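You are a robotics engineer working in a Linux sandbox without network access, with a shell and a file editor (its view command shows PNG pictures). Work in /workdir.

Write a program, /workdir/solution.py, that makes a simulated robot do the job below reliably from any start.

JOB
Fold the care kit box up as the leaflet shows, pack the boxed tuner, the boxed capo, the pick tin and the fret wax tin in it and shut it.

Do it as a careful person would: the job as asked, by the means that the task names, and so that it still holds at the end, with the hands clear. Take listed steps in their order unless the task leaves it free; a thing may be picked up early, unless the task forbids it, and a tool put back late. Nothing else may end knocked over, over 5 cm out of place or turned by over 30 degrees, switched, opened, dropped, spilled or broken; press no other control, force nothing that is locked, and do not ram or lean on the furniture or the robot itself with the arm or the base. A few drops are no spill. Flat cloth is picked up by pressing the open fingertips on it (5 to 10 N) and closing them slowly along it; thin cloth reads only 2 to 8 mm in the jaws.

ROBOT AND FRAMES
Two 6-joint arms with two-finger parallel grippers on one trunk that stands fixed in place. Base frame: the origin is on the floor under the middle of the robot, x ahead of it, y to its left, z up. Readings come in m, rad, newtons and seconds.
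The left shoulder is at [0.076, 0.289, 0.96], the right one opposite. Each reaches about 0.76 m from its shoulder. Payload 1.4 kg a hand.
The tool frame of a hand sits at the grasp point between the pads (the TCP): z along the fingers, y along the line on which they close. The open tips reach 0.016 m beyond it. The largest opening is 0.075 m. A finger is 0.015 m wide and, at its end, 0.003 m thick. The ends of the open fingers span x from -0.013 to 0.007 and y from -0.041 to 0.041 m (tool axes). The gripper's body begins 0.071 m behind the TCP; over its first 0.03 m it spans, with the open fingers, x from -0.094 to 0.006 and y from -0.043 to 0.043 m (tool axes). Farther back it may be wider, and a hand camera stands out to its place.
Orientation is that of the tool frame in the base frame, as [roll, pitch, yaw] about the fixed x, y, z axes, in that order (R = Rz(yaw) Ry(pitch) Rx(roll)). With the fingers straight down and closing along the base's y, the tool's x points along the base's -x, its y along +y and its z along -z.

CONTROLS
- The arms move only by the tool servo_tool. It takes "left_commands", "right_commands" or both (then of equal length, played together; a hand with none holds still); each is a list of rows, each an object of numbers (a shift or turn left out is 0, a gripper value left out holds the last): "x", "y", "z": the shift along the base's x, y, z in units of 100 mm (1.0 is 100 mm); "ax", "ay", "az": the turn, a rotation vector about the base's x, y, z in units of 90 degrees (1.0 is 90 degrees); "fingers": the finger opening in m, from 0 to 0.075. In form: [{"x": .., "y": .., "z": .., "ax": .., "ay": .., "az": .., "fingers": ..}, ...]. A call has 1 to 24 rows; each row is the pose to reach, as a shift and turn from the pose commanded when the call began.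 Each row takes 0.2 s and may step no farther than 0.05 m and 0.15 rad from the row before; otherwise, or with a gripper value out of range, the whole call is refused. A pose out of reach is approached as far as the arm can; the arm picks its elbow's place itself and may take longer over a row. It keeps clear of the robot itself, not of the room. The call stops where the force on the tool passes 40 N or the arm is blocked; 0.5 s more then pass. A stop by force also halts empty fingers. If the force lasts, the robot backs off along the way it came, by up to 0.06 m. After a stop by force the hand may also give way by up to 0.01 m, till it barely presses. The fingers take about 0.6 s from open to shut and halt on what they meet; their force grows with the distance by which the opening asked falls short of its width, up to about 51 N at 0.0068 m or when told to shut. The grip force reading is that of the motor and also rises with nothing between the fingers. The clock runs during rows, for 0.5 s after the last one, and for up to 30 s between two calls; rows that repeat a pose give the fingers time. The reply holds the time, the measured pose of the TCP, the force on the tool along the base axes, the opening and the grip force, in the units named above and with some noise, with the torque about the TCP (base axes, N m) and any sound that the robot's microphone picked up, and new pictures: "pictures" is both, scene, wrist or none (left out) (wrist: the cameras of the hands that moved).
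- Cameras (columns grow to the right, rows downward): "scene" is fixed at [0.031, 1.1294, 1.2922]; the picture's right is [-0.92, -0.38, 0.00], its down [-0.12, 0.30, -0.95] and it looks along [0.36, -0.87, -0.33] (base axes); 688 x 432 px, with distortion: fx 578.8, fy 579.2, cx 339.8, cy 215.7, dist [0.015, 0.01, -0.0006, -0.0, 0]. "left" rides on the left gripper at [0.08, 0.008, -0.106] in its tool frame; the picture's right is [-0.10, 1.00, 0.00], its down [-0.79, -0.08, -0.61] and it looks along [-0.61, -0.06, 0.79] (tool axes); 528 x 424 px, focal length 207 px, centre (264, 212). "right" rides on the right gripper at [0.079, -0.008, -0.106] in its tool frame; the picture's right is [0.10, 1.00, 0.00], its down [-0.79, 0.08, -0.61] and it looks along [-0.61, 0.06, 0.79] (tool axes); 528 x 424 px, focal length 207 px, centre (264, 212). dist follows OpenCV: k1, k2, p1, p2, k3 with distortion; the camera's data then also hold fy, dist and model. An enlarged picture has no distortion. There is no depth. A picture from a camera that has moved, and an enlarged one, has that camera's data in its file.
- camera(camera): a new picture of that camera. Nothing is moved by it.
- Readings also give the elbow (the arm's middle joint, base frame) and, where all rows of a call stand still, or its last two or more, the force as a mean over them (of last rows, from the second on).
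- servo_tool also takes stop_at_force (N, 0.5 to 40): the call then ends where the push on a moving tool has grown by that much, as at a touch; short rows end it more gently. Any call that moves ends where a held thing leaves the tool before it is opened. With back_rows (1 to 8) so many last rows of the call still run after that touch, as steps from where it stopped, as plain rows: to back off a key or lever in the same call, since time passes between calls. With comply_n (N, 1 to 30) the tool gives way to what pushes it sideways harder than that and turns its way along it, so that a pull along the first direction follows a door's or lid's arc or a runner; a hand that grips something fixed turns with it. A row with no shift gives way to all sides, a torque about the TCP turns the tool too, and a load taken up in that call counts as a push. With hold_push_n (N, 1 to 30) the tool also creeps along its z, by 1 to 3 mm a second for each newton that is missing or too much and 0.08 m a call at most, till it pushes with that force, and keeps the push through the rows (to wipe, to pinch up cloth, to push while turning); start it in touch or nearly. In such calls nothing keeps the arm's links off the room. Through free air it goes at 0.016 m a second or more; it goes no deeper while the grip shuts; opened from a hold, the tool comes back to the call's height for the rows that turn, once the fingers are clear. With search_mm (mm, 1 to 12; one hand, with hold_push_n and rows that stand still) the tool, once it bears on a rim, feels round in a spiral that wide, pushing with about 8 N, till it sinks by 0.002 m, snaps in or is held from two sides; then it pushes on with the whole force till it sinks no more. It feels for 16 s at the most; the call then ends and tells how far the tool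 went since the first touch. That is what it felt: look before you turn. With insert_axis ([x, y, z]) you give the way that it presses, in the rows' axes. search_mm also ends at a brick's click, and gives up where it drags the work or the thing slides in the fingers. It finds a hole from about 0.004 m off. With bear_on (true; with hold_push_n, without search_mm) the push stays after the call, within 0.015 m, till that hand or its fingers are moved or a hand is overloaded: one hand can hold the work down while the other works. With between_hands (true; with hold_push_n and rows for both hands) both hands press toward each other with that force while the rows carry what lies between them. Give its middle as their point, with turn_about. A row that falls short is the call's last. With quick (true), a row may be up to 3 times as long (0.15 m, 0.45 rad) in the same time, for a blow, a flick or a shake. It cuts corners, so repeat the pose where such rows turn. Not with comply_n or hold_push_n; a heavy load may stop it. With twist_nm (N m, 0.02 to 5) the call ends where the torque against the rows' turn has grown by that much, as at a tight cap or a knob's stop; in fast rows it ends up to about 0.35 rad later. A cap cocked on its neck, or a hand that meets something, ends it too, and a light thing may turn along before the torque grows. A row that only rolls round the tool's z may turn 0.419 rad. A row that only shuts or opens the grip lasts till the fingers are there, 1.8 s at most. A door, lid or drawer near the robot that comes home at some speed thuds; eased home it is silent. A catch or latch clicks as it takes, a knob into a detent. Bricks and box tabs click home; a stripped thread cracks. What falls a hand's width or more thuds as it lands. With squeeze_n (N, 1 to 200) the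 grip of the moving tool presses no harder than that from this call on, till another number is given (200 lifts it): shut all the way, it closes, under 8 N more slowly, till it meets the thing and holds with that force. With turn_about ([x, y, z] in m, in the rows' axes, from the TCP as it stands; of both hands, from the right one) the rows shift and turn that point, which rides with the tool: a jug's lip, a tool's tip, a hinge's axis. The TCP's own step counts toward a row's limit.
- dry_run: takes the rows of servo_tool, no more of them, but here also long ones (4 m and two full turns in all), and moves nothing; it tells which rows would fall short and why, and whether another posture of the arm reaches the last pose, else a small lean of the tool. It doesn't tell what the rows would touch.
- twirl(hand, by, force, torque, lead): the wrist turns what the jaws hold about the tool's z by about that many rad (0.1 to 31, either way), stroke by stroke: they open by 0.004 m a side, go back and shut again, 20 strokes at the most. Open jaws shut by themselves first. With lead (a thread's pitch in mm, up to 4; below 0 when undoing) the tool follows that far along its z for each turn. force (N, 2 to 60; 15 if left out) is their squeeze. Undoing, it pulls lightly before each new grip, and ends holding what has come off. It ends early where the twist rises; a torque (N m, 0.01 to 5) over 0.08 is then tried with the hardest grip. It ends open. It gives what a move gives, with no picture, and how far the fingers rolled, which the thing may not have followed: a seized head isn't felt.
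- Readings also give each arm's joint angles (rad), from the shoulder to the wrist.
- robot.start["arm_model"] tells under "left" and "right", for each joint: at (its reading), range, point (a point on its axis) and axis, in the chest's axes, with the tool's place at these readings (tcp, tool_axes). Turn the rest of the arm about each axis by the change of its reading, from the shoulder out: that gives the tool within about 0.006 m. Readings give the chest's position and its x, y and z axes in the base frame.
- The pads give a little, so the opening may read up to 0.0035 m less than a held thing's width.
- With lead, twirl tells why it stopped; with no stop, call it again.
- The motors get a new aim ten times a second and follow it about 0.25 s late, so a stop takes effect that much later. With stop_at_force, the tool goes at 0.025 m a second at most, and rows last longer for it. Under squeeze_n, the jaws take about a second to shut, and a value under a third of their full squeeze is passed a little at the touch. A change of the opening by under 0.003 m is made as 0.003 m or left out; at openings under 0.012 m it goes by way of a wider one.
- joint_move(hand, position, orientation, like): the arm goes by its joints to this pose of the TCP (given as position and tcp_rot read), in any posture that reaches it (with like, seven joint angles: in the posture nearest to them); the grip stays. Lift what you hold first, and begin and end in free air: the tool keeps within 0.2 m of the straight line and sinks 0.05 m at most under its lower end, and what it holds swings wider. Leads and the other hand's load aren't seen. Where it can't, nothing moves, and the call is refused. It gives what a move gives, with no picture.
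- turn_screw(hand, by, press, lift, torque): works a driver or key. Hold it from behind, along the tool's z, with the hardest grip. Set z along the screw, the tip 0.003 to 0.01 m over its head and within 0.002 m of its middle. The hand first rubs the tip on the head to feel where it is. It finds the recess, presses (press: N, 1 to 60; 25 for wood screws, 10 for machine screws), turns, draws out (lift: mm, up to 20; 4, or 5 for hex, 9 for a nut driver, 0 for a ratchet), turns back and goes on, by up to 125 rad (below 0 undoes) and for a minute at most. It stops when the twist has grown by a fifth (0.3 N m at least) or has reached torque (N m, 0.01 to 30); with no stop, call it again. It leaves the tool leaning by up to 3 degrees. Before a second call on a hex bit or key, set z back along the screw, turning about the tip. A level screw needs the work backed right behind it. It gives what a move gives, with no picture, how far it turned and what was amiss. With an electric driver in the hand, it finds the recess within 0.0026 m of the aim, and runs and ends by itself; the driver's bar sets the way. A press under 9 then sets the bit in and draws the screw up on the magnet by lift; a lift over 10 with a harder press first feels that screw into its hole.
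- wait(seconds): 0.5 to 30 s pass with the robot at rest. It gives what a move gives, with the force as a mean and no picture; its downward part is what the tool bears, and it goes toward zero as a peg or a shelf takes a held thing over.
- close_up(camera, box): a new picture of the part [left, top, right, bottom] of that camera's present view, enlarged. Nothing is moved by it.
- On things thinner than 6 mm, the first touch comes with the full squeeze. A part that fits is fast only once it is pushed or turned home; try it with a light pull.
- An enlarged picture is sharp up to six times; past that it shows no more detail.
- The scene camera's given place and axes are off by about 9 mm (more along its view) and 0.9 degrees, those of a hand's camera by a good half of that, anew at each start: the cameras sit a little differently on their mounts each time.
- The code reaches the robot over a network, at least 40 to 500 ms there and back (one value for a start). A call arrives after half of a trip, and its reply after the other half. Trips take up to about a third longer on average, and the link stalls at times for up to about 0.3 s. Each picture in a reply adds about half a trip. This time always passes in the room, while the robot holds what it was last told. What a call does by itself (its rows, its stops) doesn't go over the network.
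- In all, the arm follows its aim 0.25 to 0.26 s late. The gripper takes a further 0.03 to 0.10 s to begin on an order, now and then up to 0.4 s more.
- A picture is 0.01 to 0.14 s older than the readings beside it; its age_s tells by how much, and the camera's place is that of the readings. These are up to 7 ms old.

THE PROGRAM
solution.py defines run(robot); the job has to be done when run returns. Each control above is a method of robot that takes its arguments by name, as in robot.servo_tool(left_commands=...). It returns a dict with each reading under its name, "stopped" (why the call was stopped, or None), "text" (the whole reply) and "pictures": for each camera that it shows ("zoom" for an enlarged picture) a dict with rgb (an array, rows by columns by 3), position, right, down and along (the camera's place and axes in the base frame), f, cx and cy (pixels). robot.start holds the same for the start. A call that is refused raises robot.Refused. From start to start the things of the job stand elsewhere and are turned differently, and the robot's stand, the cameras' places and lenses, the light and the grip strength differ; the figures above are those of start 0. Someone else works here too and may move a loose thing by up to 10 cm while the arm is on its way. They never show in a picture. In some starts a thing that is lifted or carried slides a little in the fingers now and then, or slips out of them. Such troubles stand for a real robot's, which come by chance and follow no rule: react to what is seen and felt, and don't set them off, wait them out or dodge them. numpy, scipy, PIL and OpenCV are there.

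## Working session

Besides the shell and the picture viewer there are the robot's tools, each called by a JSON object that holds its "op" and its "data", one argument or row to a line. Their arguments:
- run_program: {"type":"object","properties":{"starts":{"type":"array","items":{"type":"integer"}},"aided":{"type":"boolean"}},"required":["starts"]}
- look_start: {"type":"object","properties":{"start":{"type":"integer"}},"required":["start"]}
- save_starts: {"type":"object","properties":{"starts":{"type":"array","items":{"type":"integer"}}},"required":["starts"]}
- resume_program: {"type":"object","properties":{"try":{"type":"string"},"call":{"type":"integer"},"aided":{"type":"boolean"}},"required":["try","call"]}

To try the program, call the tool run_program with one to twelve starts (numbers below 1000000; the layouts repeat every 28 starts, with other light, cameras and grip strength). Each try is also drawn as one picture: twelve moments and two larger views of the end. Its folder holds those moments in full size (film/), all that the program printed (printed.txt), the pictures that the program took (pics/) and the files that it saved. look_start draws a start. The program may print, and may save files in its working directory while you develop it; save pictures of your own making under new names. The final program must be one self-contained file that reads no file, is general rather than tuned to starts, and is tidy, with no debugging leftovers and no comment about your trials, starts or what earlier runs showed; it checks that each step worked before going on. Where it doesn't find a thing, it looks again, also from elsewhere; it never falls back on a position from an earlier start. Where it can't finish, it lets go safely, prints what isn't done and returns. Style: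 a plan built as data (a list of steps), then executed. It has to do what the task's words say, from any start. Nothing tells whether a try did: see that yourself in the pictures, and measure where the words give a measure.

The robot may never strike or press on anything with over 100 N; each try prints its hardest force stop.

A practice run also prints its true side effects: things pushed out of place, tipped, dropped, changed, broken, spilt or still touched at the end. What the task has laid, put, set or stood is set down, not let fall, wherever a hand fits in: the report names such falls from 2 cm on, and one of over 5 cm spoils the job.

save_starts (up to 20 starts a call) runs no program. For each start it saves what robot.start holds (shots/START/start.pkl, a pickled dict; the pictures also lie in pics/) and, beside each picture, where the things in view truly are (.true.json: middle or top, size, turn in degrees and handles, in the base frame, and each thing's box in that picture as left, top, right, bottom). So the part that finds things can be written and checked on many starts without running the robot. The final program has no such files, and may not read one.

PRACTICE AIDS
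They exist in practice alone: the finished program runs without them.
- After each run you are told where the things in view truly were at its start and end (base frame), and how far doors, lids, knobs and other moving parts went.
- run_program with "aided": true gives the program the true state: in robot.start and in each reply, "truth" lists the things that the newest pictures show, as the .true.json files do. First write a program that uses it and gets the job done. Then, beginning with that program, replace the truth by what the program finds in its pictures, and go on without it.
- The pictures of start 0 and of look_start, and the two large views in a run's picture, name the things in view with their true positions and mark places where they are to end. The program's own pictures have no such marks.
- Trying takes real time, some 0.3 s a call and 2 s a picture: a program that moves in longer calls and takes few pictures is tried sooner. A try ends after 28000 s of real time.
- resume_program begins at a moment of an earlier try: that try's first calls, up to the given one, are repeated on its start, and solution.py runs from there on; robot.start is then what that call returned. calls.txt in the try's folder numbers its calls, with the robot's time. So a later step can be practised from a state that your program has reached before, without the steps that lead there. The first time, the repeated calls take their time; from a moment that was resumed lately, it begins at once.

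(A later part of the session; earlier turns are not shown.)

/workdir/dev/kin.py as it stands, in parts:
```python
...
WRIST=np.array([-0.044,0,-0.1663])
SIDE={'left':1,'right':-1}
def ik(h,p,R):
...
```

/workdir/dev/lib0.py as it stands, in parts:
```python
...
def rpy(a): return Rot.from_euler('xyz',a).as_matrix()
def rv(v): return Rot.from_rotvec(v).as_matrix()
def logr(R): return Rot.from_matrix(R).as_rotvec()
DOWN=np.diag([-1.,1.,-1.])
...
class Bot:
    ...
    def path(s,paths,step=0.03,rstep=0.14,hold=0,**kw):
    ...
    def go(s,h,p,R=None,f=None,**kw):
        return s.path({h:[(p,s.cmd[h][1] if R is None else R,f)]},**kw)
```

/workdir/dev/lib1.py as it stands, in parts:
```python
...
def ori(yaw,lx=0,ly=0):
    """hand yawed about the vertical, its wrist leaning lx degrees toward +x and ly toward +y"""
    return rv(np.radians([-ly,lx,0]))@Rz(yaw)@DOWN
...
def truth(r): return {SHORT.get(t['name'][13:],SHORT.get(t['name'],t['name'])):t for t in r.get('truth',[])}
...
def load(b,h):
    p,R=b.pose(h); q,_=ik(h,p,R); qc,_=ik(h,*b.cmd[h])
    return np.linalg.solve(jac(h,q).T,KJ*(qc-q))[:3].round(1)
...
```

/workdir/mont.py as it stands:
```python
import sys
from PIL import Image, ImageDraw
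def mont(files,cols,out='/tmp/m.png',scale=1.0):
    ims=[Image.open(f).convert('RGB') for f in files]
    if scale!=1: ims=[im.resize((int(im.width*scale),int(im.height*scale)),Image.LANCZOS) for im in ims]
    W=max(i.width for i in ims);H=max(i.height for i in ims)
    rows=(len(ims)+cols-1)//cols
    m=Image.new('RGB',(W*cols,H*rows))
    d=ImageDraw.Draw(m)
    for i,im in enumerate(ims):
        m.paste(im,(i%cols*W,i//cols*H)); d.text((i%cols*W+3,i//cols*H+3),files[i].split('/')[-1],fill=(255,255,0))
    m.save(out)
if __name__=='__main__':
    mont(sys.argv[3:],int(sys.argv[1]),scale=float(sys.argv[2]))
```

{"op": "run_program", "data": {
  "starts": [8],
  "aided": true
}}

```text
start 8: the program crashed; ended at 36 s after 24 calls; force stops 0; side effects: care box is still touched; picture: runs/022_start8/film.png
truly, at the start (base frame, m): care kit box middle [0.363, 0.07, 0.754], turned -180.0 degrees; boxed tuner middle [0.394, 0.38, 0.764], turned 10.0 degrees; care kit box inside top [0.363, 0.069, 0.756], turned -180.0 degrees; boxed capo middle [0.293, 0.299, 0.762], turned 104.0 degrees; pick tin middle [0.47, -0.313, 0.761], turned -131.0 degrees; fret wax tin middle [0.283, -0.338, 0.762], turned -48.0 degrees; care kit box right front ear middle [0.252, 0.172, 0.754], turned to -0.0 degrees (shut 90.0, open 0.0); care kit box front wall middle [0.362, 0.171, 0.754], turned to -0.0 degrees (shut 90.0, open 0.0); care kit box right side middle [0.252, 0.07, 0.754], turned to 0.0 degrees (shut 90.0, open 0.0); care kit box wall top middle [0.362, 0.199, 0.754], turned to -0.0 degrees (shut 90.0, open 0.0); care kit box right lid wing middle [0.264, -0.13, 0.754], turned to 0.0 degrees (shut 90.0, open 0.0); care kit box right back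 ear middle [0.253, -0.031, 0.754], turned to 0.0 degrees (shut 90.0, open 0.0); care kit box inner wall middle [0.362, 0.225, 0.754], turned to 0.0 degrees (shut 90.0, open 0.0); packing board middle [0.363, 0.024, 0.746], turned -90.0 degrees; care kit box lid middle [0.364, -0.126, 0.754], turned to 0.0 degrees (shut 90.0, open 0.0); care kit box back wall middle [0.364, -0.03, 0.754], turned to -0.0 degrees (shut 90.0, open 0.0)
truly, at the end (base frame, m): care kit box middle [0.332, 0.072, 0.754], turned -178.0 degrees; boxed tuner middle [0.394, 0.38, 0.764], turned 10.0 degrees; care kit box inside top [0.332, 0.071, 0.756], turned -178.0 degrees; boxed capo middle [0.293, 0.299, 0.762], turned 104.0 degrees; pick tin middle [0.47, -0.313, 0.761], turned -131.0 degrees; fret wax tin middle [0.283, -0.338, 0.762], turned -48.0 degrees; packing board middle [0.363, 0.024, 0.746], turned -90.0 degrees; care kit box left side middle [0.443, 0.076, 0.755], turned to 0.1 degrees (shut 90.0, open 0.0); care kit box back wall middle [0.336, -0.028, 0.754], turned to 0.0 degrees (shut 90.0, open 0.0); care kit box left back ear middle [0.446, -0.024, 0.755], turned to 0.1 degrees (shut 90.0, open 0.0); care kit box front wall middle [0.329, 0.173, 0.755], turned to 0.2 degrees (shut 90.0, open 0.0); care kit box left front ear middle [0.439, 0.178, 0.755], turned to 0.0 degrees (shut 90.0, open 0.0); care kit box wall top middle [0.328, 0.2, 0.755], turned to 0.0 degrees (shut 90.0, open 0.0); care kit box right side middle [0.222, 0.069, 0.754], turned to 0.0 degrees (shut 90.0, open 0.0); care kit box inner wall middle [0.327, 0.227, 0.755], turned to 0.0 degrees (shut 90.0, open 0.0); care kit box right back ear middle [0.225, -0.032, 0.755], turned to 0.2 degrees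 (shut 90.0, open 0.0)
truly, parts that move: care kit box right front ear turns from 90 (shut) to 0 (open) degrees: -0 at the start, -0 to -0 on the way, -0 at the end; care kit box front wall turns from 90 (shut) to 0 (open) degrees: -0 at the start, -0 to 0.2 on the way, 0.2 at the end; care kit box right side turns from 90 (shut) to 0 (open) degrees: 0 at the start, 0 to 0 on the way, 0 at the end; care kit box wall top turns from 90 (shut) to 0 (open) degrees: -0 at the start, -0 to -0 on the way, 0 at the end; care kit box right lid wing turns from 90 (shut) to 0 (open) degrees: 0 at the start, 0 to 0 on the way, 0 at the end; care kit box right back ear turns from 90 (shut) to 0 (open) degrees: 0 at the start, 0 to 0.2 on the way, 0.2 at the end; care kit box inner wall turns from 90 (shut) to 0 (open) degrees: 0 at the start, 0 to 0 on the way, 0 at the end; care kit box lid turns from 90 (shut) to 0 (open) degrees: 0 at the start, 0 to 0 on the way, 0 at the end
-1.   1.8] F=[0.5, 0.3, 2.5] o=0.072 
tilt err -0.2614390311879802 z0 0.7548549483827599
pressed [ 16.3 -10.6 -15.9] t=17.6 l p=[0.4637 0.0746 0.7641] err=[ 4.9  3.9 20.8] F=[4.1, -4.0, 29.5] o=0.0716 
     box [0.363, 0.07, 0.754] yaw -180.0 tilt 0 FF=0 FB=0 N=0 F=0 W=0 T=-0 I=-0 B=0 FW=0
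grip 1.1 [ 17.7  -8.4 -18.4] t=22.0 l p=[0.4474 0.0745 0.7645] err=[-11.4   3.8  21.2] F=[-2.4, -3.0, 29.4] o=0.0292 
     box [0.363, 0.071, 0.754] yaw -180.0 tilt 0 FF=0 FB=0 N=0 F=0 W=0 T=-0 I=-0 B=0 FW=0
t3 grip 0.0 o=0.0287 A=[0.4313 0.0738 0.7504] L=[  2.3  -0.4 -11.3] F=[0.8, -1.9, 21.6] F=0.1 [0.363, 0.071, 0.754]
t6 grip 0.0 o=0.0286 A=[0.4314 0.0742 0.7496] L=[ -2.7   1.5 -10.5] F=[2.3, -2.0, 19.1] F=0.1 [0.363, 0.071, 0.754]
t10 grip 0.1 o=0.0285 A=[0.4318 0.0745 0.7481] L=[-4.   1.4 -8.6] F=[0.6, -1.6, 18.6] F=0.1 [0.363, 0.071, 0.754]
t14 grip 0.0 o=0.0285 A=[0.4325 0.0747 0.747 ] L=[-13.    7.7  -6.7] F=[1.3, -2.5, 17.2] F=0.1 [0.363, 0.071, 0.754]
t18 grip 0.0 o=0.0284 A=[0.4324 0.0739 0.7457] L=[ 17.6 -18.7  -5.5] F=[2.1, -1.5, 12.5] F=0.1 [0.363, 0.071, 0.754]
t22 grip 0.0 o=0.0284 A=[0.4324 0.0731 0.7447] L=[ 5.3 -8.2 -2.9] F=[3.6, -2.7, 9.4] F=0.1 [0.363, 0.071, 0.754]
t26 grip 0.0 o=0.0284 A=[0.4322 0.0726 0.744 ] L=[ 6.6 -9.4 -0.9] F=[5.6, -1.2, 5.8] F=0.1 [0.363, 0.071, 0.754]
t30 grip 0.1 o=0.0283 A=[0.4315 0.0724 0.743 ] L=[-6.6  3.3  2.2] F=[4.8, -0.6, 5.8] F=0.1 [0.361, 0.07, 0.754]
t35 grip 0.0 o=0.0283 A=[0.4276 0.072  0.7419] L=[-5.3  0.7  1.4] F=[4.2, -1.4, 5.6] F=0.1 [0.357, 0.07, 0.754]
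t40 grip 0.1 o=0.0284 A=[0.4214 0.0724 0.7412] L=[-3.2 -2.1 -0.2] F=[4.8, -1.7, 4.7] F=0.1 [0.35, 0.071, 0.754]
t45 grip 0.1 o=0.0284 A=[0.4134 0.0727 0.7403] L=[-3.  -1.1 -0.7] F=[2.9, -0.9, 6.2] F=0.1 [0.343, 0.071, 0.754]
t50 grip 0.1 o=0.0285 A=[0.4029 0.0734 0.7398] L=[ 1.3 -5.1 -5.5] F=[2.4, -0.3, 6.2] F=0.1 [0.332, 0.072, 0.754]
Traceback (most recent call last):
  File "solution.py", line 164, in run
    b.go(h,b.pose(h)[0]+[-0.02,0,0.0],b.pose(h)[1],f=0.074,hold=1,pictures='wrist'); print('    ',ang(b.last,'F'))
           ~~~~~~^^^
  File "solution.py", line 16, in pose
    def pose(s,h): return np.array(s.last[h+'_position']),rpy(s.last[h+'_tcp_rot'])
                                   ~~~~~~^^^^^^^^^^^^^^^
KeyError: 'left_position'
```

```bash
cd /workdir; ls runs/021_start7/pics | grep png | tr '\n' ' '; python3 mont.py 2 1 shots/3/pics/000_left.png shots/9/pics/000_right.png runs/018_start7/pics/039_left.png runs/021_start7/pics/058_left.png; cat shots/3/pics/000_left.json
```

```text
030_left.png 031_left.png 032_left.png 034_left.png 034_scene.png 041_left.png 041_scene.png 042_left.png 043_left.png 044_left.png 045_left.png 047_left.png 048_left.png 049_left.png 051_left.png 052_left.png 053_left.png 055_left.png 056_left.png 057_left.png 059_left.png 060_left.png 061_left.png 063_left.png 064_left.png 065_left.png 067_left.png 067_scene.png 070_scene.png 073_scene.png 076_scene.png {"position": [0.2085, 0.3168, 1.0995], "right": [0.1057, 0.9944, 0.0052], "down": [0.783, -0.0864, 0.6159], "along": [0.6129, -0.0611, -0.7878], "f": 206.8, "cx": 264.0, "cy": 212.0, "age_s": 0.087}Traceback (most recent call last):
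  File "/workdir/mont.py", line 14, in <module>
    mont(sys.argv[3:],int(sys.argv[1]),scale=float(sys.argv[2]))
    ~~~~^^^^^^^^^^^^^^^^^^^^^^^^^^^^^^^^^^^^^^^^^^^^^^^^^^^^^^^^
  File "/workdir/mont.py", line 4, in mont
    ims=[Image.open(f).convert('RGB') for f in files]
         ~~~~~~~~~~^^^
    fp = builtins.open(filename, "rb")
FileNotFoundError: [Errno 2] No such file or directory: 'runs/018_start7/pics/039_left.png'
```

View /tmp/m.png

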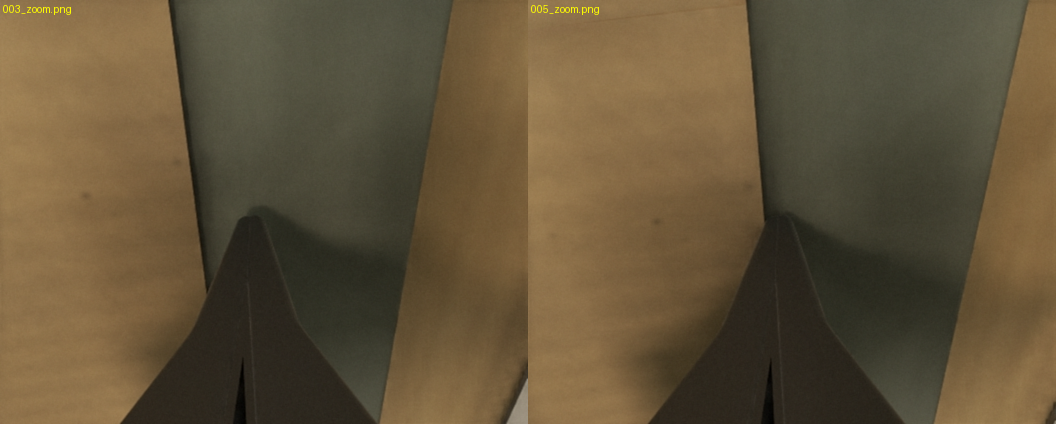

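```bash
cd /workdir; ls runs/018_start7/pics | grep png | tr '\n' ' '; python3 mont.py 2 1 shots/3/pics/000_left.png shots/9/pics/000_right.png $(ls runs/018_start7/pics/*left.png | tail -2 | head -1) runs/021_start7/pics/041_left.png
```

```text
000_left.png 000_right.png 000_scene.png 015_left.png 016_left.png 018_left.png 019_left.png 020_left.png 022_left.png 023_left.png 024_left.png 025_left.png 027_left.png 028_left.png 029_left.png 031_left.png 031_scene.png 
```

View /tmp/m.png

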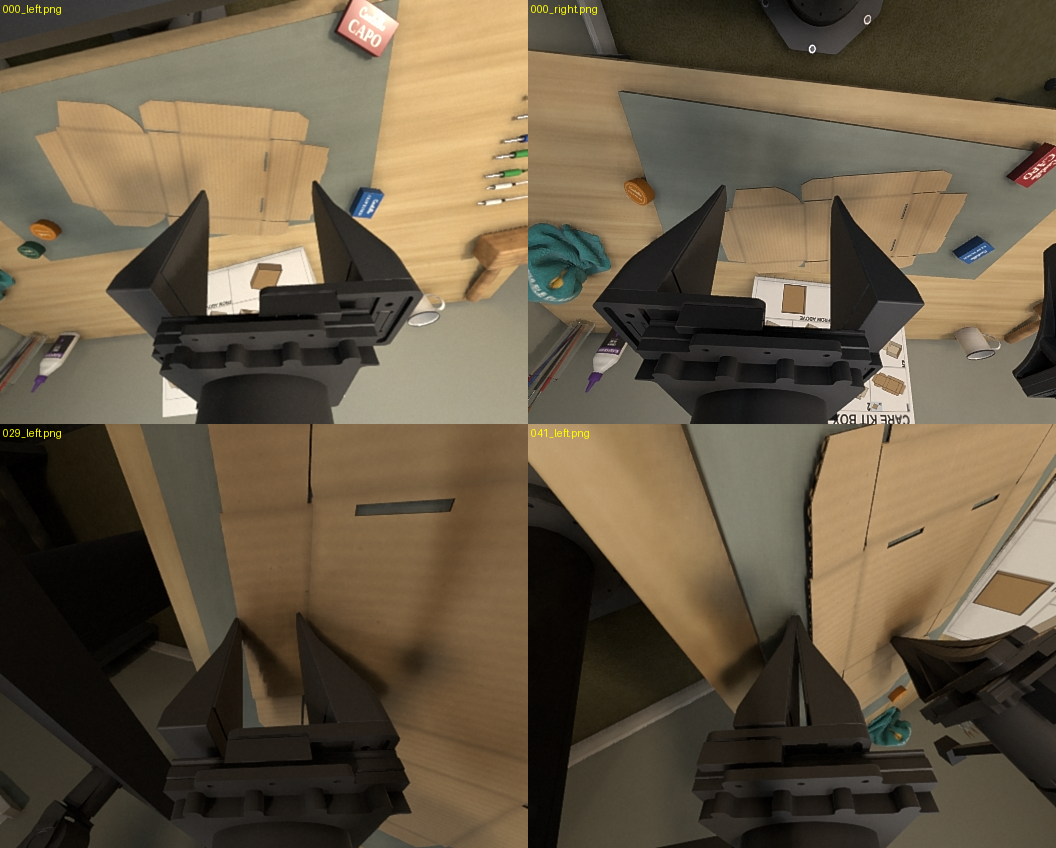

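```bash
cd /workdir; cat > dev/e13.py <<'E'
import pickle
def run(robot):
    b=Bot(robot); rng=np.random.default_rng(1); D=[]
    T=truth(robot.start); cx,cy,_=T['box']['centre']
    park={'left':[0.33,0.45,0.98],'right':[0.33,-0.42,0.98]}
    def keep(h): D.append(dict(h=h,pic=b.last['pictures'][h],r={k:v for k,v in b.last.items() if k not in('pictures','text')},cmd=b.cmd[h]))
    b.path({h:[(park[h],DOWN,0.075)] for h in SIDE})
    for h in SIDE:
        s=SIDE[h]; n=0
        while n<26:
            R=ori(-s*rng.uniform(-50,115),rng.uniform(-35,20),rng.uniform(-35,35))
            p=np.array([cx+rng.uniform(-0.12,0.12),cy+rng.uniform(-0.16,0.14),rng.uniform(0.82,0.92)])
            p0,R0=b.cmd[h]; w=logr(R@R0.T); ok=True
            for u in np.linspace(0.1,1,10):
                pp,RR=p0+(p-p0)*u,rv(w*u)@R0
                if ik(h,pp,RR)[1]<0.08 or (pp+RR@WRIST)[0]<0.25 or (pp+RR@[0.09,0,-0.11])[0]<0.22 or s*(pp+RR@WRIST)[1]<-0.2: ok=False
            if not ok: continue
            b.go(h,p,R,[0.075,0.0,0.04][n%3],step=0.045,hold=3,pictures='wrist'); keep(h); n+=1
        b.go(h,b.cmd[h][0]*[1,1,0]+[0,0,0.9],None); b.go(h,park[h],DOWN,0.075)
    pickle.dump(D,open('cal.pkl','wb'))
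E
./mk e13; for s in 10 7 1; do python3 dev/mock.py $s 2>&1 | tail -4| cut -c1-200; done
```

```text
calls 57
calls 57
calls 57
```

{"op": "run_program", "data": {
  "starts": [10,7,1],
  "aided": true
}}

```text
start 10: the program ran to its end; ended at 176 s after 57 calls; force stops 0; side effects: none; picture: runs/023_start10/film.png
truly, at the start (base frame, m): care kit box middle [0.423, 0.015, 0.754], turned -178.0 degrees; boxed tuner middle [0.451, 0.339, 0.764], turned 111.0 degrees; care kit box inside top [0.423, 0.014, 0.756], turned -178.0 degrees; boxed capo middle [0.307, 0.292, 0.762], turned -53.0 degrees; pick tin middle [0.38, -0.401, 0.761], turned 11.0 degrees; fret wax tin middle [0.298, -0.387, 0.762], turned -26.0 degrees; care kit box right front ear middle [0.309, 0.114, 0.754], turned to -0.0 degrees (shut 90.0, open 0.0); care kit box right lid wing middle [0.329, -0.187, 0.754], turned to 0.0 degrees (shut 90.0, open 0.0); care kit box lid middle [0.429, -0.181, 0.754], turned to 0.0 degrees (shut 90.0, open 0.0); care kit box right back ear middle [0.316, -0.088, 0.754], turned to 0.0 degrees (shut 90.0, open 0.0); care kit box wall top middle [0.419, 0.143, 0.754], turned to -0.0 degrees (shut 90.0, open 0.0); care kit box inner wall middle [0.418, 0.17, 0.754], turned to 0.0 degrees (shut 90.0, open 0.0); care kit box front wall middle [0.42, 0.116, 0.754], turned to -0.0 degrees (shut 90.0, open 0.0); care kit box back wall middle [0.426, -0.085, 0.754], turned to -0.0 degrees (shut 90.0, open 0.0); care kit box lid flap middle [0.432, -0.272, 0.754], turned to 0.0 degrees (shut 90.0, open 0.0); care kit box right side middle [0.313, 0.012, 0.754], turned to 0.0 degrees (shut 90.0, open 0.0)
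truly, at the end (base frame, m): care kit box middle [0.423, 0.015, 0.754], turned -178.0 degrees; boxed tuner middle [0.451, 0.339, 0.764], turned 111.0 degrees; care kit box inside top [0.423, 0.014, 0.756], turned -178.0 degrees; boxed capo middle [0.307, 0.292, 0.762], turned -53.0 degrees; pick tin middle [0.38, -0.401, 0.761], turned 11.0 degrees; fret wax tin middle [0.298, -0.387, 0.762], turned -26.0 degrees; care kit box lid flap middle [0.432, -0.272, 0.754], turned to 0.0 degrees (shut 90.0, open 0.0); care kit box right lid wing middle [0.329, -0.187, 0.754], turned to 0.0 degrees (shut 90.0, open 0.0); care kit box lid middle [0.429, -0.181, 0.754], turned to 0.0 degrees (shut 90.0, open 0.0); care kit box inner wall middle [0.418, 0.17, 0.754], turned to 0.0 degrees (shut 90.0, open 0.0); care kit box left lid wing middle [0.53, -0.181, 0.754], turned to 0.0 degrees (shut 90.0, open 0.0); care kit box wall top middle [0.419, 0.143, 0.754], turned to -0.0 degrees (shut 90.0, open 0.0); care kit box right front ear middle [0.309, 0.114, 0.754], turned to -0.0 degrees (shut 90.0, open 0.0); care kit box right back ear middle [0.316, -0.088, 0.754], turned to 0.0 degrees (shut 90.0, open 0.0); care kit box front wall middle [0.42, 0.116, 0.754], turned to -0.0 degrees (shut 90.0, open 0.0); care kit box back wall middle [0.426, -0.085, 0.754], turned to -0.0 degrees (shut 90.0, open 0.0)
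truly, parts that move: care kit box right front ear turns from 90 (shut) to 0 (open) degrees: -0 at the start, -0 to -0 on the way, -0 at the end; care kit box right lid wing turns from 90 (shut) to 0 (open) degrees: 0 at the start, 0 to 0 on the way, 0 at the end; care kit box lid turns from 90 (shut) to 0 (open) degrees: 0 at the start, 0 to 0 on the way, 0 at the end; care kit box right back ear turns from 90 (shut) to 0 (open) degrees: 0 at the start, 0 to 0 on the way, 0 at the end; care kit box wall top turns from 90 (shut) to 0 (open) degrees: -0 at the start, -0 to -0 on the way, -0 at the end; care kit box inner wall turns from 90 (shut) to 0 (open) degrees: 0 at the start, 0 to 0 on the way, 0 at the end; care kit box front wall turns from 90 (shut) to 0 (open) degrees: -0 at the start, -0 to -0 on the way, -0 at the end; care kit box back wall turns from 90 (shut) to 0 (open) degrees: -0 at the start, -0 to -0 on the way, -0 at the end

start 7: the program ran to its end; ended at 200 s after 57 calls; force stops 0; side effects: none; picture: runs/023_start7/film.png
truly, at the start (base frame, m): care kit box middle [0.481, 0.061, 0.754], turned -180.0 degrees; boxed tuner middle [0.593, 0.363, 0.764], turned 142.0 degrees; care kit box inside top [0.481, 0.059, 0.756], turned -180.0 degrees; boxed capo middle [0.369, 0.361, 0.762], turned 16.0 degrees; pick tin middle [0.595, -0.301, 0.761], turned -121.0 degrees; fret wax tin middle [0.357, -0.326, 0.762], turned 81.0 degrees; care kit box right lid wing middle [0.383, -0.139, 0.754], turned to 0.0 degrees (shut 90.0, open 0.0); care kit box right back ear middle [0.372, -0.04, 0.754], turned to 0.0 degrees (shut 90.0, open 0.0); care kit box lid middle [0.483, -0.136, 0.754], turned to 0.0 degrees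 (shut 90.0, open 0.0); care kit box back wall middle [0.482, -0.04, 0.754], turned to -0.0 degrees (shut 90.0, open 0.0); care kit box right side middle [0.371, 0.06, 0.754], turned to 0.0 degrees (shut 90.0, open 0.0); care kit box lid flap middle [0.483, -0.227, 0.754], turned to 0.0 degrees (shut 90.0, open 0.0); red plug middle [0.325, 0.663, 0.747], turned 13.0 degrees; packing board middle [0.482, 0.014, 0.746], turned -90.0 degrees; red plug middle [0.365, 0.663, 0.747], turned 171.0 degrees; yellow plug middle [0.395, 0.663, 0.747], turned 119.0 degrees
truly, at the end (base frame, m): care kit box middle [0.481, 0.061, 0.754], turned -180.0 degrees; boxed tuner middle [0.593, 0.363, 0.764], turned 142.0 degrees; care kit box inside top [0.481, 0.059, 0.756], turned -180.0 degrees; boxed capo middle [0.369, 0.361, 0.762], turned 16.0 degrees; pick tin middle [0.595, -0.301, 0.761], turned -121.0 degrees; fret wax tin middle [0.357, -0.326, 0.762], turned 81.0 degrees; care kit box lid flap middle [0.483, -0.227, 0.754], turned to 0.0 degrees (shut 90.0, open 0.0); care kit box inner wall middle [0.48, 0.216, 0.754], turned to 0.0 degrees (shut 90.0, open 0.0); care kit box right lid wing middle [0.383, -0.139, 0.754], turned to 0.0 degrees (shut 90.0, open 0.0); care kit box right front ear middle [0.37, 0.162, 0.754], turned to -0.0 degrees (shut 90.0, open 0.0); care kit box wall top middle [0.481, 0.189, 0.754], turned to -0.0 degrees (shut 90.0, open 0.0); care kit box lid middle [0.483, -0.136, 0.754], turned to 0.0 degrees (shut 90.0, open 0.0); care kit box front wall middle [0.481, 0.161, 0.754], turned to -0.0 degrees (shut 90.0, open 0.0); care kit box left lid wing middle [0.583, -0.138, 0.754], turned to 0.0 degrees (shut 90.0, open 0.0); care kit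 box right back ear middle [0.372, -0.04, 0.754], turned to 0.0 degrees (shut 90.0, open 0.0); teal t-shirt middle [0.658, -0.631, 0.772], its own corners (two of the hem, then the upper outer ends) [[0.579, -0.635, 0.741], [0.651, -0.627, 0.741], [0.707, -0.729, 0.741], [0.603, -0.554, 0.741]], the middle of its top edge [0.742, -0.653, 0.745], 20% lying open
truly, parts that move: care kit box right lid wing turns from 90 (shut) to 0 (open) degrees: 0 at the start, 0 to 0 on the way, 0 at the end; care kit box right back ear turns from 90 (shut) to 0 (open) degrees: 0 at the start, 0 to 0 on the way, 0 at the end; care kit box lid turns from 90 (shut) to 0 (open) degrees: 0 at the start, 0 to 0 on the way, 0 at the end; care kit box back wall turns from 90 (shut) to 0 (open) degrees: -0 at the start, -0 to -0 on the way, -0 at the end; care kit box right side turns from 90 (shut) to 0 (open) degrees: 0 at the start, 0 to 0 on the way, 0 at the end; care kit box lid flap turns from 90 (shut) to 0 (open) degrees: 0 at the start, 0 to 0 on the way, 0 at the end; care kit box inner wall turns from 90 (shut) to 0 (open) degrees: 0 at the start, 0 to 0 on the way, 0 at the end; care kit box right front ear turns from 90 (shut) to 0 (open) degrees: -0 at the start, -0 to -0 on the way, -0 at the end

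start 1: the program ran to its end; ended at 199 s after 57 calls; force stops 0; side effects: none; picture: runs/023_start1/film.png
truly, at the start (base frame, m): care kit box middle [0.377, 0.125, 0.754], turned -176.0 degrees; boxed tuner middle [0.451, 0.469, 0.764], turned 40.0 degrees; care kit box inside top [0.378, 0.123, 0.756], turned -176.0 degrees; boxed capo middle [0.269, 0.436, 0.762], turned -69.0 degrees; pick tin middle [0.527, -0.251, 0.761], turned -15.0 degrees; fret wax tin middle [0.404, -0.301, 0.762], turned -74.0 degrees; care kit box right front ear middle [0.26, 0.22, 0.754], turned to -0.0 degrees (shut 90.0, open 0.0); care kit box wall top middle [0.369, 0.253, 0.754], turned to -0.0 degrees (shut 90.0, open 0.0); care kit box front wall middle [0.371, 0.225, 0.754], turned to -0.0 degrees (shut 90.0, open 0.0); care kit box inner wall middle [0.367, 0.28, 0.754], turned to 0.0 degrees (shut 90.0, open 0.0); care kit box right side middle [0.267, 0.117, 0.754], turned to 0.0 degrees (shut 90.0, open 0.0); care kit box left front ear middle [0.481, 0.235, 0.754], turned to -0.0 degrees (shut 90.0, open 0.0); packing board middle [0.381, 0.078, 0.746], turned -86.0 degrees; care kit box left side middle [0.488, 0.132, 0.754], turned to 0.0 degrees (shut 90.0, open 0.0); care kit box right back ear middle [0.274, 0.017, 0.754], turned to 0.0 degrees (shut 90.0, open 0.0); care kit box back wall middle [0.384, 0.024, 0.754], turned to -0.0 degrees (shut 90.0, open 0.0)
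truly, at the end (base frame, m): care kit box middle [0.377, 0.125, 0.754], turned -176.0 degrees; boxed tuner middle [0.451, 0.469, 0.764], turned 40.0 degrees; care kit box inside top [0.378, 0.123, 0.756], turned -176.0 degrees; boxed capo middle [0.269, 0.436, 0.762], turned -69.0 degrees; pick tin middle [0.527, -0.251, 0.761], turned -15.0 degrees; fret wax tin middle [0.404, -0.301, 0.762], turned -74.0 degrees; care kit box inner wall middle [0.367, 0.28, 0.754], turned to 0.0 degrees (shut 90.0, open 0.0); care kit box wall top middle [0.369, 0.253, 0.754], turned to -0.0 degrees (shut 90.0, open 0.0); care kit box front wall middle [0.371, 0.225, 0.754], turned to -0.0 degrees (shut 90.0, open 0.0); care kit box right front ear middle [0.26, 0.22, 0.754], turned to -0.0 degrees (shut 90.0, open 0.0); care kit box left front ear middle [0.481, 0.235, 0.754], turned to -0.0 degrees (shut 90.0, open 0.0); care kit box lid flap middle [0.397, -0.162, 0.754], turned to 0.0 degrees (shut 90.0, open 0.0); teal t-shirt middle [0.558, -0.58, 0.772], its own corners (two of the hem, then the upper outer ends) [[0.479, -0.585, 0.741], [0.551, -0.576, 0.741], [0.608, -0.679, 0.741], [0.503, -0.504, 0.741]], the middle of its top edge [0.642, -0.603, 0.745], 20% lying open; yellow plug middle [0.335, 0.713, 0.747], turned 168.0 degrees; yellow plug middle [0.295, 0.713, 0.747], turned 119.0 degrees; blue plug middle [0.365, 0.713, 0.747], turned 31.0 degrees
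truly, parts that move: care kit box right front ear turns from 90 (shut) to 0 (open) degrees: -0 at the start, -0 to -0 on the way, -0 at the end; care kit box wall top turns from 90 (shut) to 0 (open) degrees: -0 at the start, -0 to -0 on the way, -0 at the end; care kit box front wall turns from 90 (shut) to 0 (open) degrees: -0 at the start, -0 to -0 on the way, -0 at the end; care kit box inner wall turns from 90 (shut) to 0 (open) degrees: 0 at the start, 0 to 0 on the way, 0 at the end; care kit box right side turns from 90 (shut) to 0 (open) degrees: 0 at the start, 0 to 0 on the way, 0 at the end; care kit box left front ear turns from 90 (shut) to 0 (open) degrees: -0 at the start, -0 to -0 on the way, -0 at the end; care kit box left side turns from 90 (shut) to 0 (open) degrees: 0 at the start, 0 to 0 on the way, 0 at the end; care kit box right back ear turns from 90 (shut) to 0 (open) degrees: 0 at the start, 0 to 0 on the way, 0 at the end
```

```bash
cd /workdir; cat > dev/vis0.py <<'E'
import cv2
HALF=0.0015
def _mirror(pts): return list(pts)+[(-x,y) for x,y in reversed(pts)]
def _panels():
    P={'base':(None,None,None,_mirror([(86.5,-76.6),(86.5,76.5)])),
       'W':('base',(0,76.5),(0,1),_mirror([(86.8,76.5),(86.8,124.6)])),
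       'T':('W',(0,124.6),(0,1),_mirror([(83,124.6),(83,131.6)])),
       'I':('T',(0,131.6),(0,1),_mirror([(79.8,131.6),(79.8,177),(64,177),(62,180),(31,180),(29,177)])),
       'B':('base',(0,-76.6),(0,-1),_mirror([(86.5,-124.6),(86.5,-76.6)])),
       'L':('B',(0,-124.6),(0,-1),_mirror([(82.5,-267.8),(82.5,-124.6)])),
       'LF':('L',(0,-267.8),(0,-1),_mirror([(65.5,-308),(77.5,-267.8)]))}
    for n,s in(('F',1),('N',-1)):
        m=lambda pts:[(s*x,y) for x,y in pts][::s]
        P[n]=('base',(s*86.5,0),(s,0),m([(86.5,-73.6),(134.5,-73.6),(134.5,73.6),(86.5,73.6)]))
        P[n+'F']=(n,(0,73.2),(0,1),m([(89.5,73.2),(132.3,73.2),(132.3,113.5),(122,133.3),(89.5,133.3)]))
        P[n+'B']=(n,(0,-73.2),(0,-1),m([(89.5,-128.5),(122.5,-128.5),(132.3,-108.5),(132.3,-73.2),(89.5,-73.2)]))
        P[n+'W']=('L',(s*82,0),(s,0),m([(82,-261.5),(122,-246),(122,-174.5),(113.3,-158.6),(106,-146.6),(97.8,-138),(89.8,-133),(82,-131.5)]))
    out={}
    for n,(par,at,d,poly) in P.items():
        poly=np.c_[np.array(poly)/1000,np.zeros(len(poly))]; pts=[];nor=[]
        for a,b in zip(poly,np.roll(poly,-1,0)):
            L=np.linalg.norm(b-a); k=int(L/0.005)
            for u in (np.arange(k)+0.5)/max(k,1): pts.append(a+(b-a)*u); nor.append(np.cross(b-a,[0,0,1])/L)
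        out[n]=dict(parent=par,poly=poly,pts=np.array(pts),nor=np.array(nor))
        if par: out[n].update(at=np.array([*at,0])/1000,axis=np.cross([*d,0],[0,0,1.]))
    return out
PANEL=_panels()
def frames(pose,angles):
    """pose (R,t) of the base; gives every panel's (R,t) that maps flat coordinates to the room"""
    F={'base':pose}
    for n,p in PANEL.items():
        if p['parent']:
            R0,t0=F[p['parent']]; a=angles.get(n,0)
            if a==0: F[n]=(R0,t0); continue
            R=rv(p['axis']*np.radians(a)); F[n]=(R0@R,t0+R0@(p['at']-R@p['at']))
    return F
class Cam:
    def __init__(s,R,t,f,c): s.R,s.t,s.f,s.c=R,t,f,c
    @staticmethod
    def of(pic): return Cam(np.array([pic['right'],pic['down'],pic['along']]).T,np.array(pic['position'],float),pic['f'],np.array([pic['cx'],pic['cy']])-0.5)
    def moved(s,x): return Cam(rv(x[3:6])@s.R,s.t+x[:3],s.f,s.c)
    def local(s,X): return (X-s.t)@s.R
    def px(s,X):
        Y=s.local(X); return Y[...,:2]/np.maximum(Y[...,2:],1e-3)*s.f+s.c
def fill(img,cam,X,v):
    """draws the flat polygon X, cut at the camera's near plane"""
    Y=cam.local(X); near=0.02
    if Y[:,2].min()<near:
        Z=[]
        for a,b in zip(Y,np.roll(Y,-1,0)):
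            if a[2]>=near: Z.append(a)
            if (a[2]>=near)!=(b[2]>=near): Z.append(a+(b-a)*(near-a[2])/(b[2]-a[2]))
        if len(Z)<3: return
        Y=np.array(Z)
    cv2.fillPoly(img,[np.round((Y[:,:2]/Y[:,2:]*cam.f+cam.c)*8).astype(np.int32)],v,shift=3)
def own_mask(pic,p,R,f,grow=9):
    cam=Cam.of(pic); m=np.zeros(pic['rgb'].shape[:2],np.uint8)
    for s in(1,-1):
        X=np.array([[x,s*(f/2+y),0.016-h] for h,x0,t in((0,-.011,.003),(.028,-.035,.008),(.065,-.085,.022),(.075,-.093,.022)) for x in(x0,.005) for y in(0,t)])
        cv2.fillConvexPoly(m,cv2.convexHull(np.round(cam.px(p+X@R.T)).astype(np.int32)),1)
    X=np.array([[x,y,z] for x in(-.093,.005) for y in(-.045,.045) for z in(-.055,-.11)])
    cv2.fillConvexPoly(m,cv2.convexHull(np.round(cam.px(p+X@R.T)).astype(np.int32)),1)
    return cv2.dilate(m,np.ones((2*grow+1,)*2,np.uint8))
def chroma(rgb):
    a=cv2.GaussianBlur(rgb.astype(np.float32),(0,0),0.7)
    return np.log((a[...,0]+15)/(a[...,2]+15))
def sample(img,uv):
    return cv2.remap(img,uv[...,0].astype(np.float32),uv[...,1].astype(np.float32),cv2.INTER_LINEAR,borderMode=cv2.BORDER_REPLICATE)
def outline(cam,F,shape,blocked):
    """points of the card's outline that show against the background: panel names, flat points, pixel normals"""
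    m=np.zeros(shape,np.uint8)
    for n,(R,t) in F.items(): fill(m,cam,PANEL[n]['poly']@R.T+t,1)
    names=[];pts=[];nor=[]
    for n,(R,t) in F.items():
        p=PANEL[n]; up=np.sign((cam.t-t)@R[:,2]); Q=p['pts']+[0,0,up*HALF]; X=Q@R.T+t
        uv=cam.px(X); tan=cam.px(X+np.cross([0,0,1],p['nor'])@R.T*0.001)-uv
        v=np.c_[tan[:,1],-tan[:,0]]; v/=np.linalg.norm(v,axis=1,keepdims=True)+1e-9
        v*=np.sign(np.sum(v*(cam.px(X+p['nor']@R.T*0.001)-uv),1))[:,None]
        ok=(cam.local(X)[:,2]>0.04)&(uv>5).all(1)&(uv<np.array(shape[::-1])-6).all(1)
        at=lambda img,d:img[tuple(np.clip(np.round(uv+d*v).astype(int),0,np.array(shape[::-1])-1).T[::-1])]
        ok&=(at(m,3)==0)&(at(m,6)==0)&(at(m,-3)==1)&(at(blocked,0)==0)
        names+=[n]*ok.sum(); pts.append(Q[ok]); nor.append(v[ok])
    return np.array(names),np.concatenate(pts),np.concatenate(nor)
def place(F,names,pts):
    X=np.empty_like(pts)
    for n in set(names): k=names==n; X[k]=pts[k]@F[n][0].T+F[n][1]
    return X
def edges(feat,blocked,uv,nor,reach):
    """offset along each normal of the strongest fall of the feature, and its size"""
    s=np.arange(-reach-2,reach+3); g=uv[:,None]+s[None,:,None]*nor[:,None]
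    prof=sample(feat,g); d=(prof[:,:-2]-prof[:,2:])*(sample(blocked,g)[:,1:-1]==0); s=s[1:-1]
    k=np.argmax(d[:,1:-1]*(1-0.4*(s[1:-1]/reach)**2),1)+1; i=np.arange(len(k))
    a,b,c=d[i,k-1],d[i,k],d[i,k+1]
    return s[k]+np.clip(0.5*(a-c)/np.minimum(a-2*b+c,-1e-6),-1,1),b
def solve(fun,x,sig,x0,scale,iters=3):
    for it in range(iters):
        r=fun(x); J=np.array([(fun(x+np.eye(len(x))[i]*sig[i]*1e-3)-r)/1e-3 for i in range(len(x))]).T
        w=1/(1+(r/scale)**2)**2/scale**2
        H=J.T@(J*w[:,None])+np.eye(len(x))
        x=x-sig*np.linalg.solve(H,J.T@(w*r)+(x-x0)/sig)
    return x,fun(x),H
def fit_cam(pic,blocked,F):
    cam0=Cam.of(pic); feat=chroma(pic['rgb']); x=np.zeros(6); sig=np.r_[[0.015]*3,[0.07]*3]
    names,pts,nor=outline(cam0,F,feat.shape,blocked)
    if len(pts)<25: return None
    X=place(F,names,pts); soft=cv2.GaussianBlur(feat,(0,0),2.5); best=-1
    for w in np.stack(np.meshgrid(np.arange(-8,8.1),np.arange(-8,8.1),[-4,-2,0,2,4]),-1).reshape(-1,3):
        y=np.r_[0,0,0,cam0.R@np.radians(w)]; uv=cam0.moved(y).px(X)[None]
        sc=np.mean(np.clip(sample(soft,uv-5*nor)-sample(soft,uv+5*nor),-0.3,0.3))
        if sc>best: best,x=sc,y
    for reach in(14,10,7,5,3,3):
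        cam=cam0.moved(x); names,pts,nor=outline(cam,F,feat.shape,blocked)
        if len(pts)<20: return None
        X=place(F,names,pts); uv=cam.px(X)
        off,size=edges(feat,blocked,uv,nor,reach); ok=size>0.06
        if ok.sum()<15: return None
        m=(uv+off[:,None]*nor)[ok]
        x,r,H=solve(lambda y:np.sum((cam0.moved(y).px(X[ok])-m)*nor[ok],1),x,sig,np.zeros(6),reach/3)
    return dict(x=x,cam=cam0.moved(x),good=int((abs(r)<1).sum()),n=len(pts),rms=float(np.sqrt(np.mean(r[abs(r)<1.5]**2))),sd=np.sqrt(np.diag(np.linalg.inv(H)))*sig,X=X[ok],m=m,nor=nor[ok],r=r,names=names[ok],pts=pts[ok])
def draw(pic,cam,F,scale=1):
    im=cv2.resize(pic['rgb'][...,::-1].copy(),None,fx=scale,fy=scale,interpolation=cv2.INTER_CUBIC)
    for n,(R,t) in F.items():
        X=(PANEL[n]['pts']+[0,0,HALF*np.sign((cam.t-t)@R[:,2])])@R.T+t
        for u in cam.px(X[cam.local(X)[:,2]>0.03]): cv2.circle(im,tuple(np.clip(np.round((u+0.5)*scale-0.5),-9,9999).astype(int).tolist()),0 if scale==1 else 1,(255,0,255),-1)
    return im
E
cat > dev/cal1.py <<'E'
import pickle,sys
for f in('lib0','kin','lib1','vis0'): exec(open(f'/workdir/dev/{f}.py').read())
CENT={'box':(0,0),'L':(0,-196.2),'LF':(0,-287.9),'I':(0,155.5),'W':(0,100.5),'B':(0,-100.6),'N':(-110.5,0),'F':(110.5,0),'T':(0,128.1)}
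def true_pose(T):
    A=np.array([CENT[n] for n in T if n in CENT])/1000; B=np.array([T[n]['centre'][:2] for n in T if n in CENT])
    a,b=A-A.mean(0),B-B.mean(0); yaw=np.arctan2(np.sum(a[:,0]*b[:,1]-a[:,1]*b[:,0]),np.sum(a*b)); R=rv([0,0,yaw])
    return R,np.r_[B.mean(0)-R[:2,:2]@A.mean(0),0.7545]
if __name__=='__main__':
  for run in sys.argv[1:]:
    D=pickle.load(open(f'runs/{run}/cal.pkl','rb')); T={}
    for d in D: T.update(truth(d['r']))
    F=frames(true_pose(T),{}); ims=[]; t0=time.time()
    for i,d in enumerate(D):
        h=d['h']; r=d['r']; p,R=np.array(r[h+'_position']),rpy(r[h+'_tcp_rot'])
        blk=own_mask(d['pic'],p,R,r[h+'_opening']); d['fit']=o=fit_cam(d['pic'],blk,F)
        if o and i%4==0: print(i,h[0],(o['x'][:3]*1000).round(1),np.degrees(o['x'][3:]).round(1),o['good'],o['n'],round(o['rms'],2),(o['sd'][:3]*1000).round(1))
        if i%9==0:
            im=draw(d['pic'],o['cam'] if o else Cam.of(d['pic']),F); im[(blk>0)&(cv2.erode(blk,None)==0)]=(0,255,0); ims.append(im)
    print(time.time()-t0,'ok',sum(1 for d in D if d['fit'] and d['fit']['good']>0.6*d['fit']['n']))
    for d in D:
        if d['fit']: d['fit']['cam']=(d['fit']['cam'].R,d['fit']['cam'].t)
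    pickle.dump((D,F['base']),open(f'runs/{run}/fit.pkl','wb'))
    cv2.imwrite('/tmp/m.png',np.vstack([np.hstack(ims[:3]),np.hstack(ims[3:6])]))
E
python3 dev/cal1.py 023_start1 023_start7 023_start10
```

```text
0 l [-2.7  4.  -7. ] [-1.8 -0.2 -1.8] 133 137 0.36 [1.9 0.8 0.6]
4 l [-7.8 -1.5 -5. ] [-0.1 -1.8 -2.3] 115 126 0.39 [1.2 2.  2. ]
8 l [-2.3  4.1 -5. ] [-1.5 -1.4 -1.8] 127 134 0.37 [1.2 1.2 0.4]
12 l [-7.   2.1 -2.8] [-1.6  0.3 -1.9] 115 125 0.35 [1.9 1.8 0.9]
16 l [-0.9  1.3 -2.6] [-0.7 -1.8 -2.3] 163 186 0.3 [1.6 0.4 0.7]
20 l [-5.1  1.3 -2.7] [-1.   0.8 -2.1] 126 149 0.39 [2.3 2.2 0.6]
24 l [-6.3 -1.5 -2.3] [-0.9 -0.2 -2.2] 89 99 0.34 [1.9 1.4 1.3]
28 r [ 6.1  6.3 -5. ] [-2.  -1.5  2.3] 123 132 0.39 [1.2 0.7 2.2]
32 r [ -0.6   3.3 -12.6] [-2.7 -1.9  2.6] 86 92 0.38 [1.7 1.5 1.2]
36 r [  5.3   0.6 -12.1] [-3.  -0.8  2.4] 132 146 0.28 [1.1 1.1 0.8]
40 r [10.4  3.9 -5.1] [-2.2  0.2  2.8] 106 114 0.35 [2.9 1.2 2.5]
44 r [ 3.8 -2.2 -8.4] [-3.   0.2  2.8] 118 125 0.33 [2.9 2.5 1.6]
48 r [-1.9  1.2 -8.9] [-1.3 -1.2  2.9] 89 96 0.35 [2.7 2.5 2.9]
4.277976989746094 ok 52
0 l [ 6.1 -2.9  0.7] [ 3.1  0.1 -2.1] 123 143 0.27 [0.9 0.7 1.2]
4 l [ 3.8 -1.6 -1. ] [ 3.4  0.3 -1.7] 156 171 0.3 [1.  0.7 0.5]
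8 l [ 9.5 -3.7  1.1] [ 1.9  0.4 -2.9] 87 101 0.38 [1.2 0.5 0.6]
12 l [ 6.7 -6.2 -1.8] [ 3.7 -0.3 -2.3] 145 153 0.38 [1.  1.  0.6]
16 l [ 1.6 -5.9 -1.8] [ 3.1 -0.4 -1.3] 172 195 0.31 [1.4 0.4 0.6]
20 l [ 0.7  7.5 -5.1] [ 2.2  1.5 -2.3] 120 141 0.38 [2.  2.2 0.6]
24 l [ 7.8  0.8 -5.5] [ 4.2  0.2 -1.4] 147 168 0.39 [0.3 0.8 0.7]
28 r [ -1.9 -12.5   2.5] [-1.7  2.3  1.6] 89 96 0.39 [1.4 1.9 0.8]
32 r [-2.4 -9.2 -5.5] [-2.7  2.5  1.8] 108 124 0.37 [1.4 0.7 0.9]
36 r [18.3 -5.3  5. ] [-2.4  3.5  1.4] 117 125 0.38 [3.8 0.8 2.4]
40 r [ 10.2 -11.7   5.3] [-0.5  2.7  0.9] 175 185 0.35 [0.8 0.7 0.9]
44 r [ 6.8 -6.1  6.9] [-1.5  2.6  1.4] 151 168 0.36 [0.6 1.4 1.1]
48 r [  8.  -17.2   1. ] [-3.   2.9  1.7] 166 188 0.41 [0.2 0.3 0.6]
4.452574729919434 ok 52
0 l [2.6 3.  5.6] [5.2 1.8 1. ] 136 161 0.26 [1.4 0.9 1.5]
4 l [0.5 0.2 4. ] [4.6 3.6 1.5] 157 171 0.36 [1.1 0.6 0.5]
8 l [ 7.5  1.5 13.3] [5.  3.8 0.2] 78 96 0.33 [1.2 0.6 0.5]
12 l [ 5.6 -2.2 11.2] [5.3 2.8 0.5] 81 89 0.38 [2.4 1.9 1. ]
16 l [ 9.8  0.8 -4.1] [3.6 2.9 0.8] 110 128 0.32 [1.4 1.3 1.8]
20 l [-4.6  1.   5.1] [3.4 3.8 0.4] 101 123 0.33 [1.  1.2 1.1]
24 l [14.5 -2.1  2. ] [5.2 3.1 1. ] 169 191 0.45 [0.8 0.9 0.6]
28 r [ 2.5 -0.4  2.1] [ 0.6  1.8 -3.2] 116 131 0.33 [1.3 0.9 0.5]
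32 r [-5.5 -1.1  2.4] [-0.8  2.2 -3.9] 138 154 0.32 [1.3 0.6 0.3]
36 r [-3.9 -6.4  0.6] [-1.7  2.6 -3.5] 134 149 0.34 [1.3 0.5 1.5]
40 r [5.3 2.4 0.4] [ 0.   1.3 -3.4] 147 168 0.43 [0.7 0.6 0.4]
44 r [ 1.1 -3.3  2.3] [-0.9  1.5 -4.1] 85 93 0.43 [3.5 1.2 3.1]
48 r [-4.9 -5.2 -2.3] [-1.   2.9 -3.4] 111 127 0.39 [1.4 2.  1.2]
4.4434802532196045 ok 52
```

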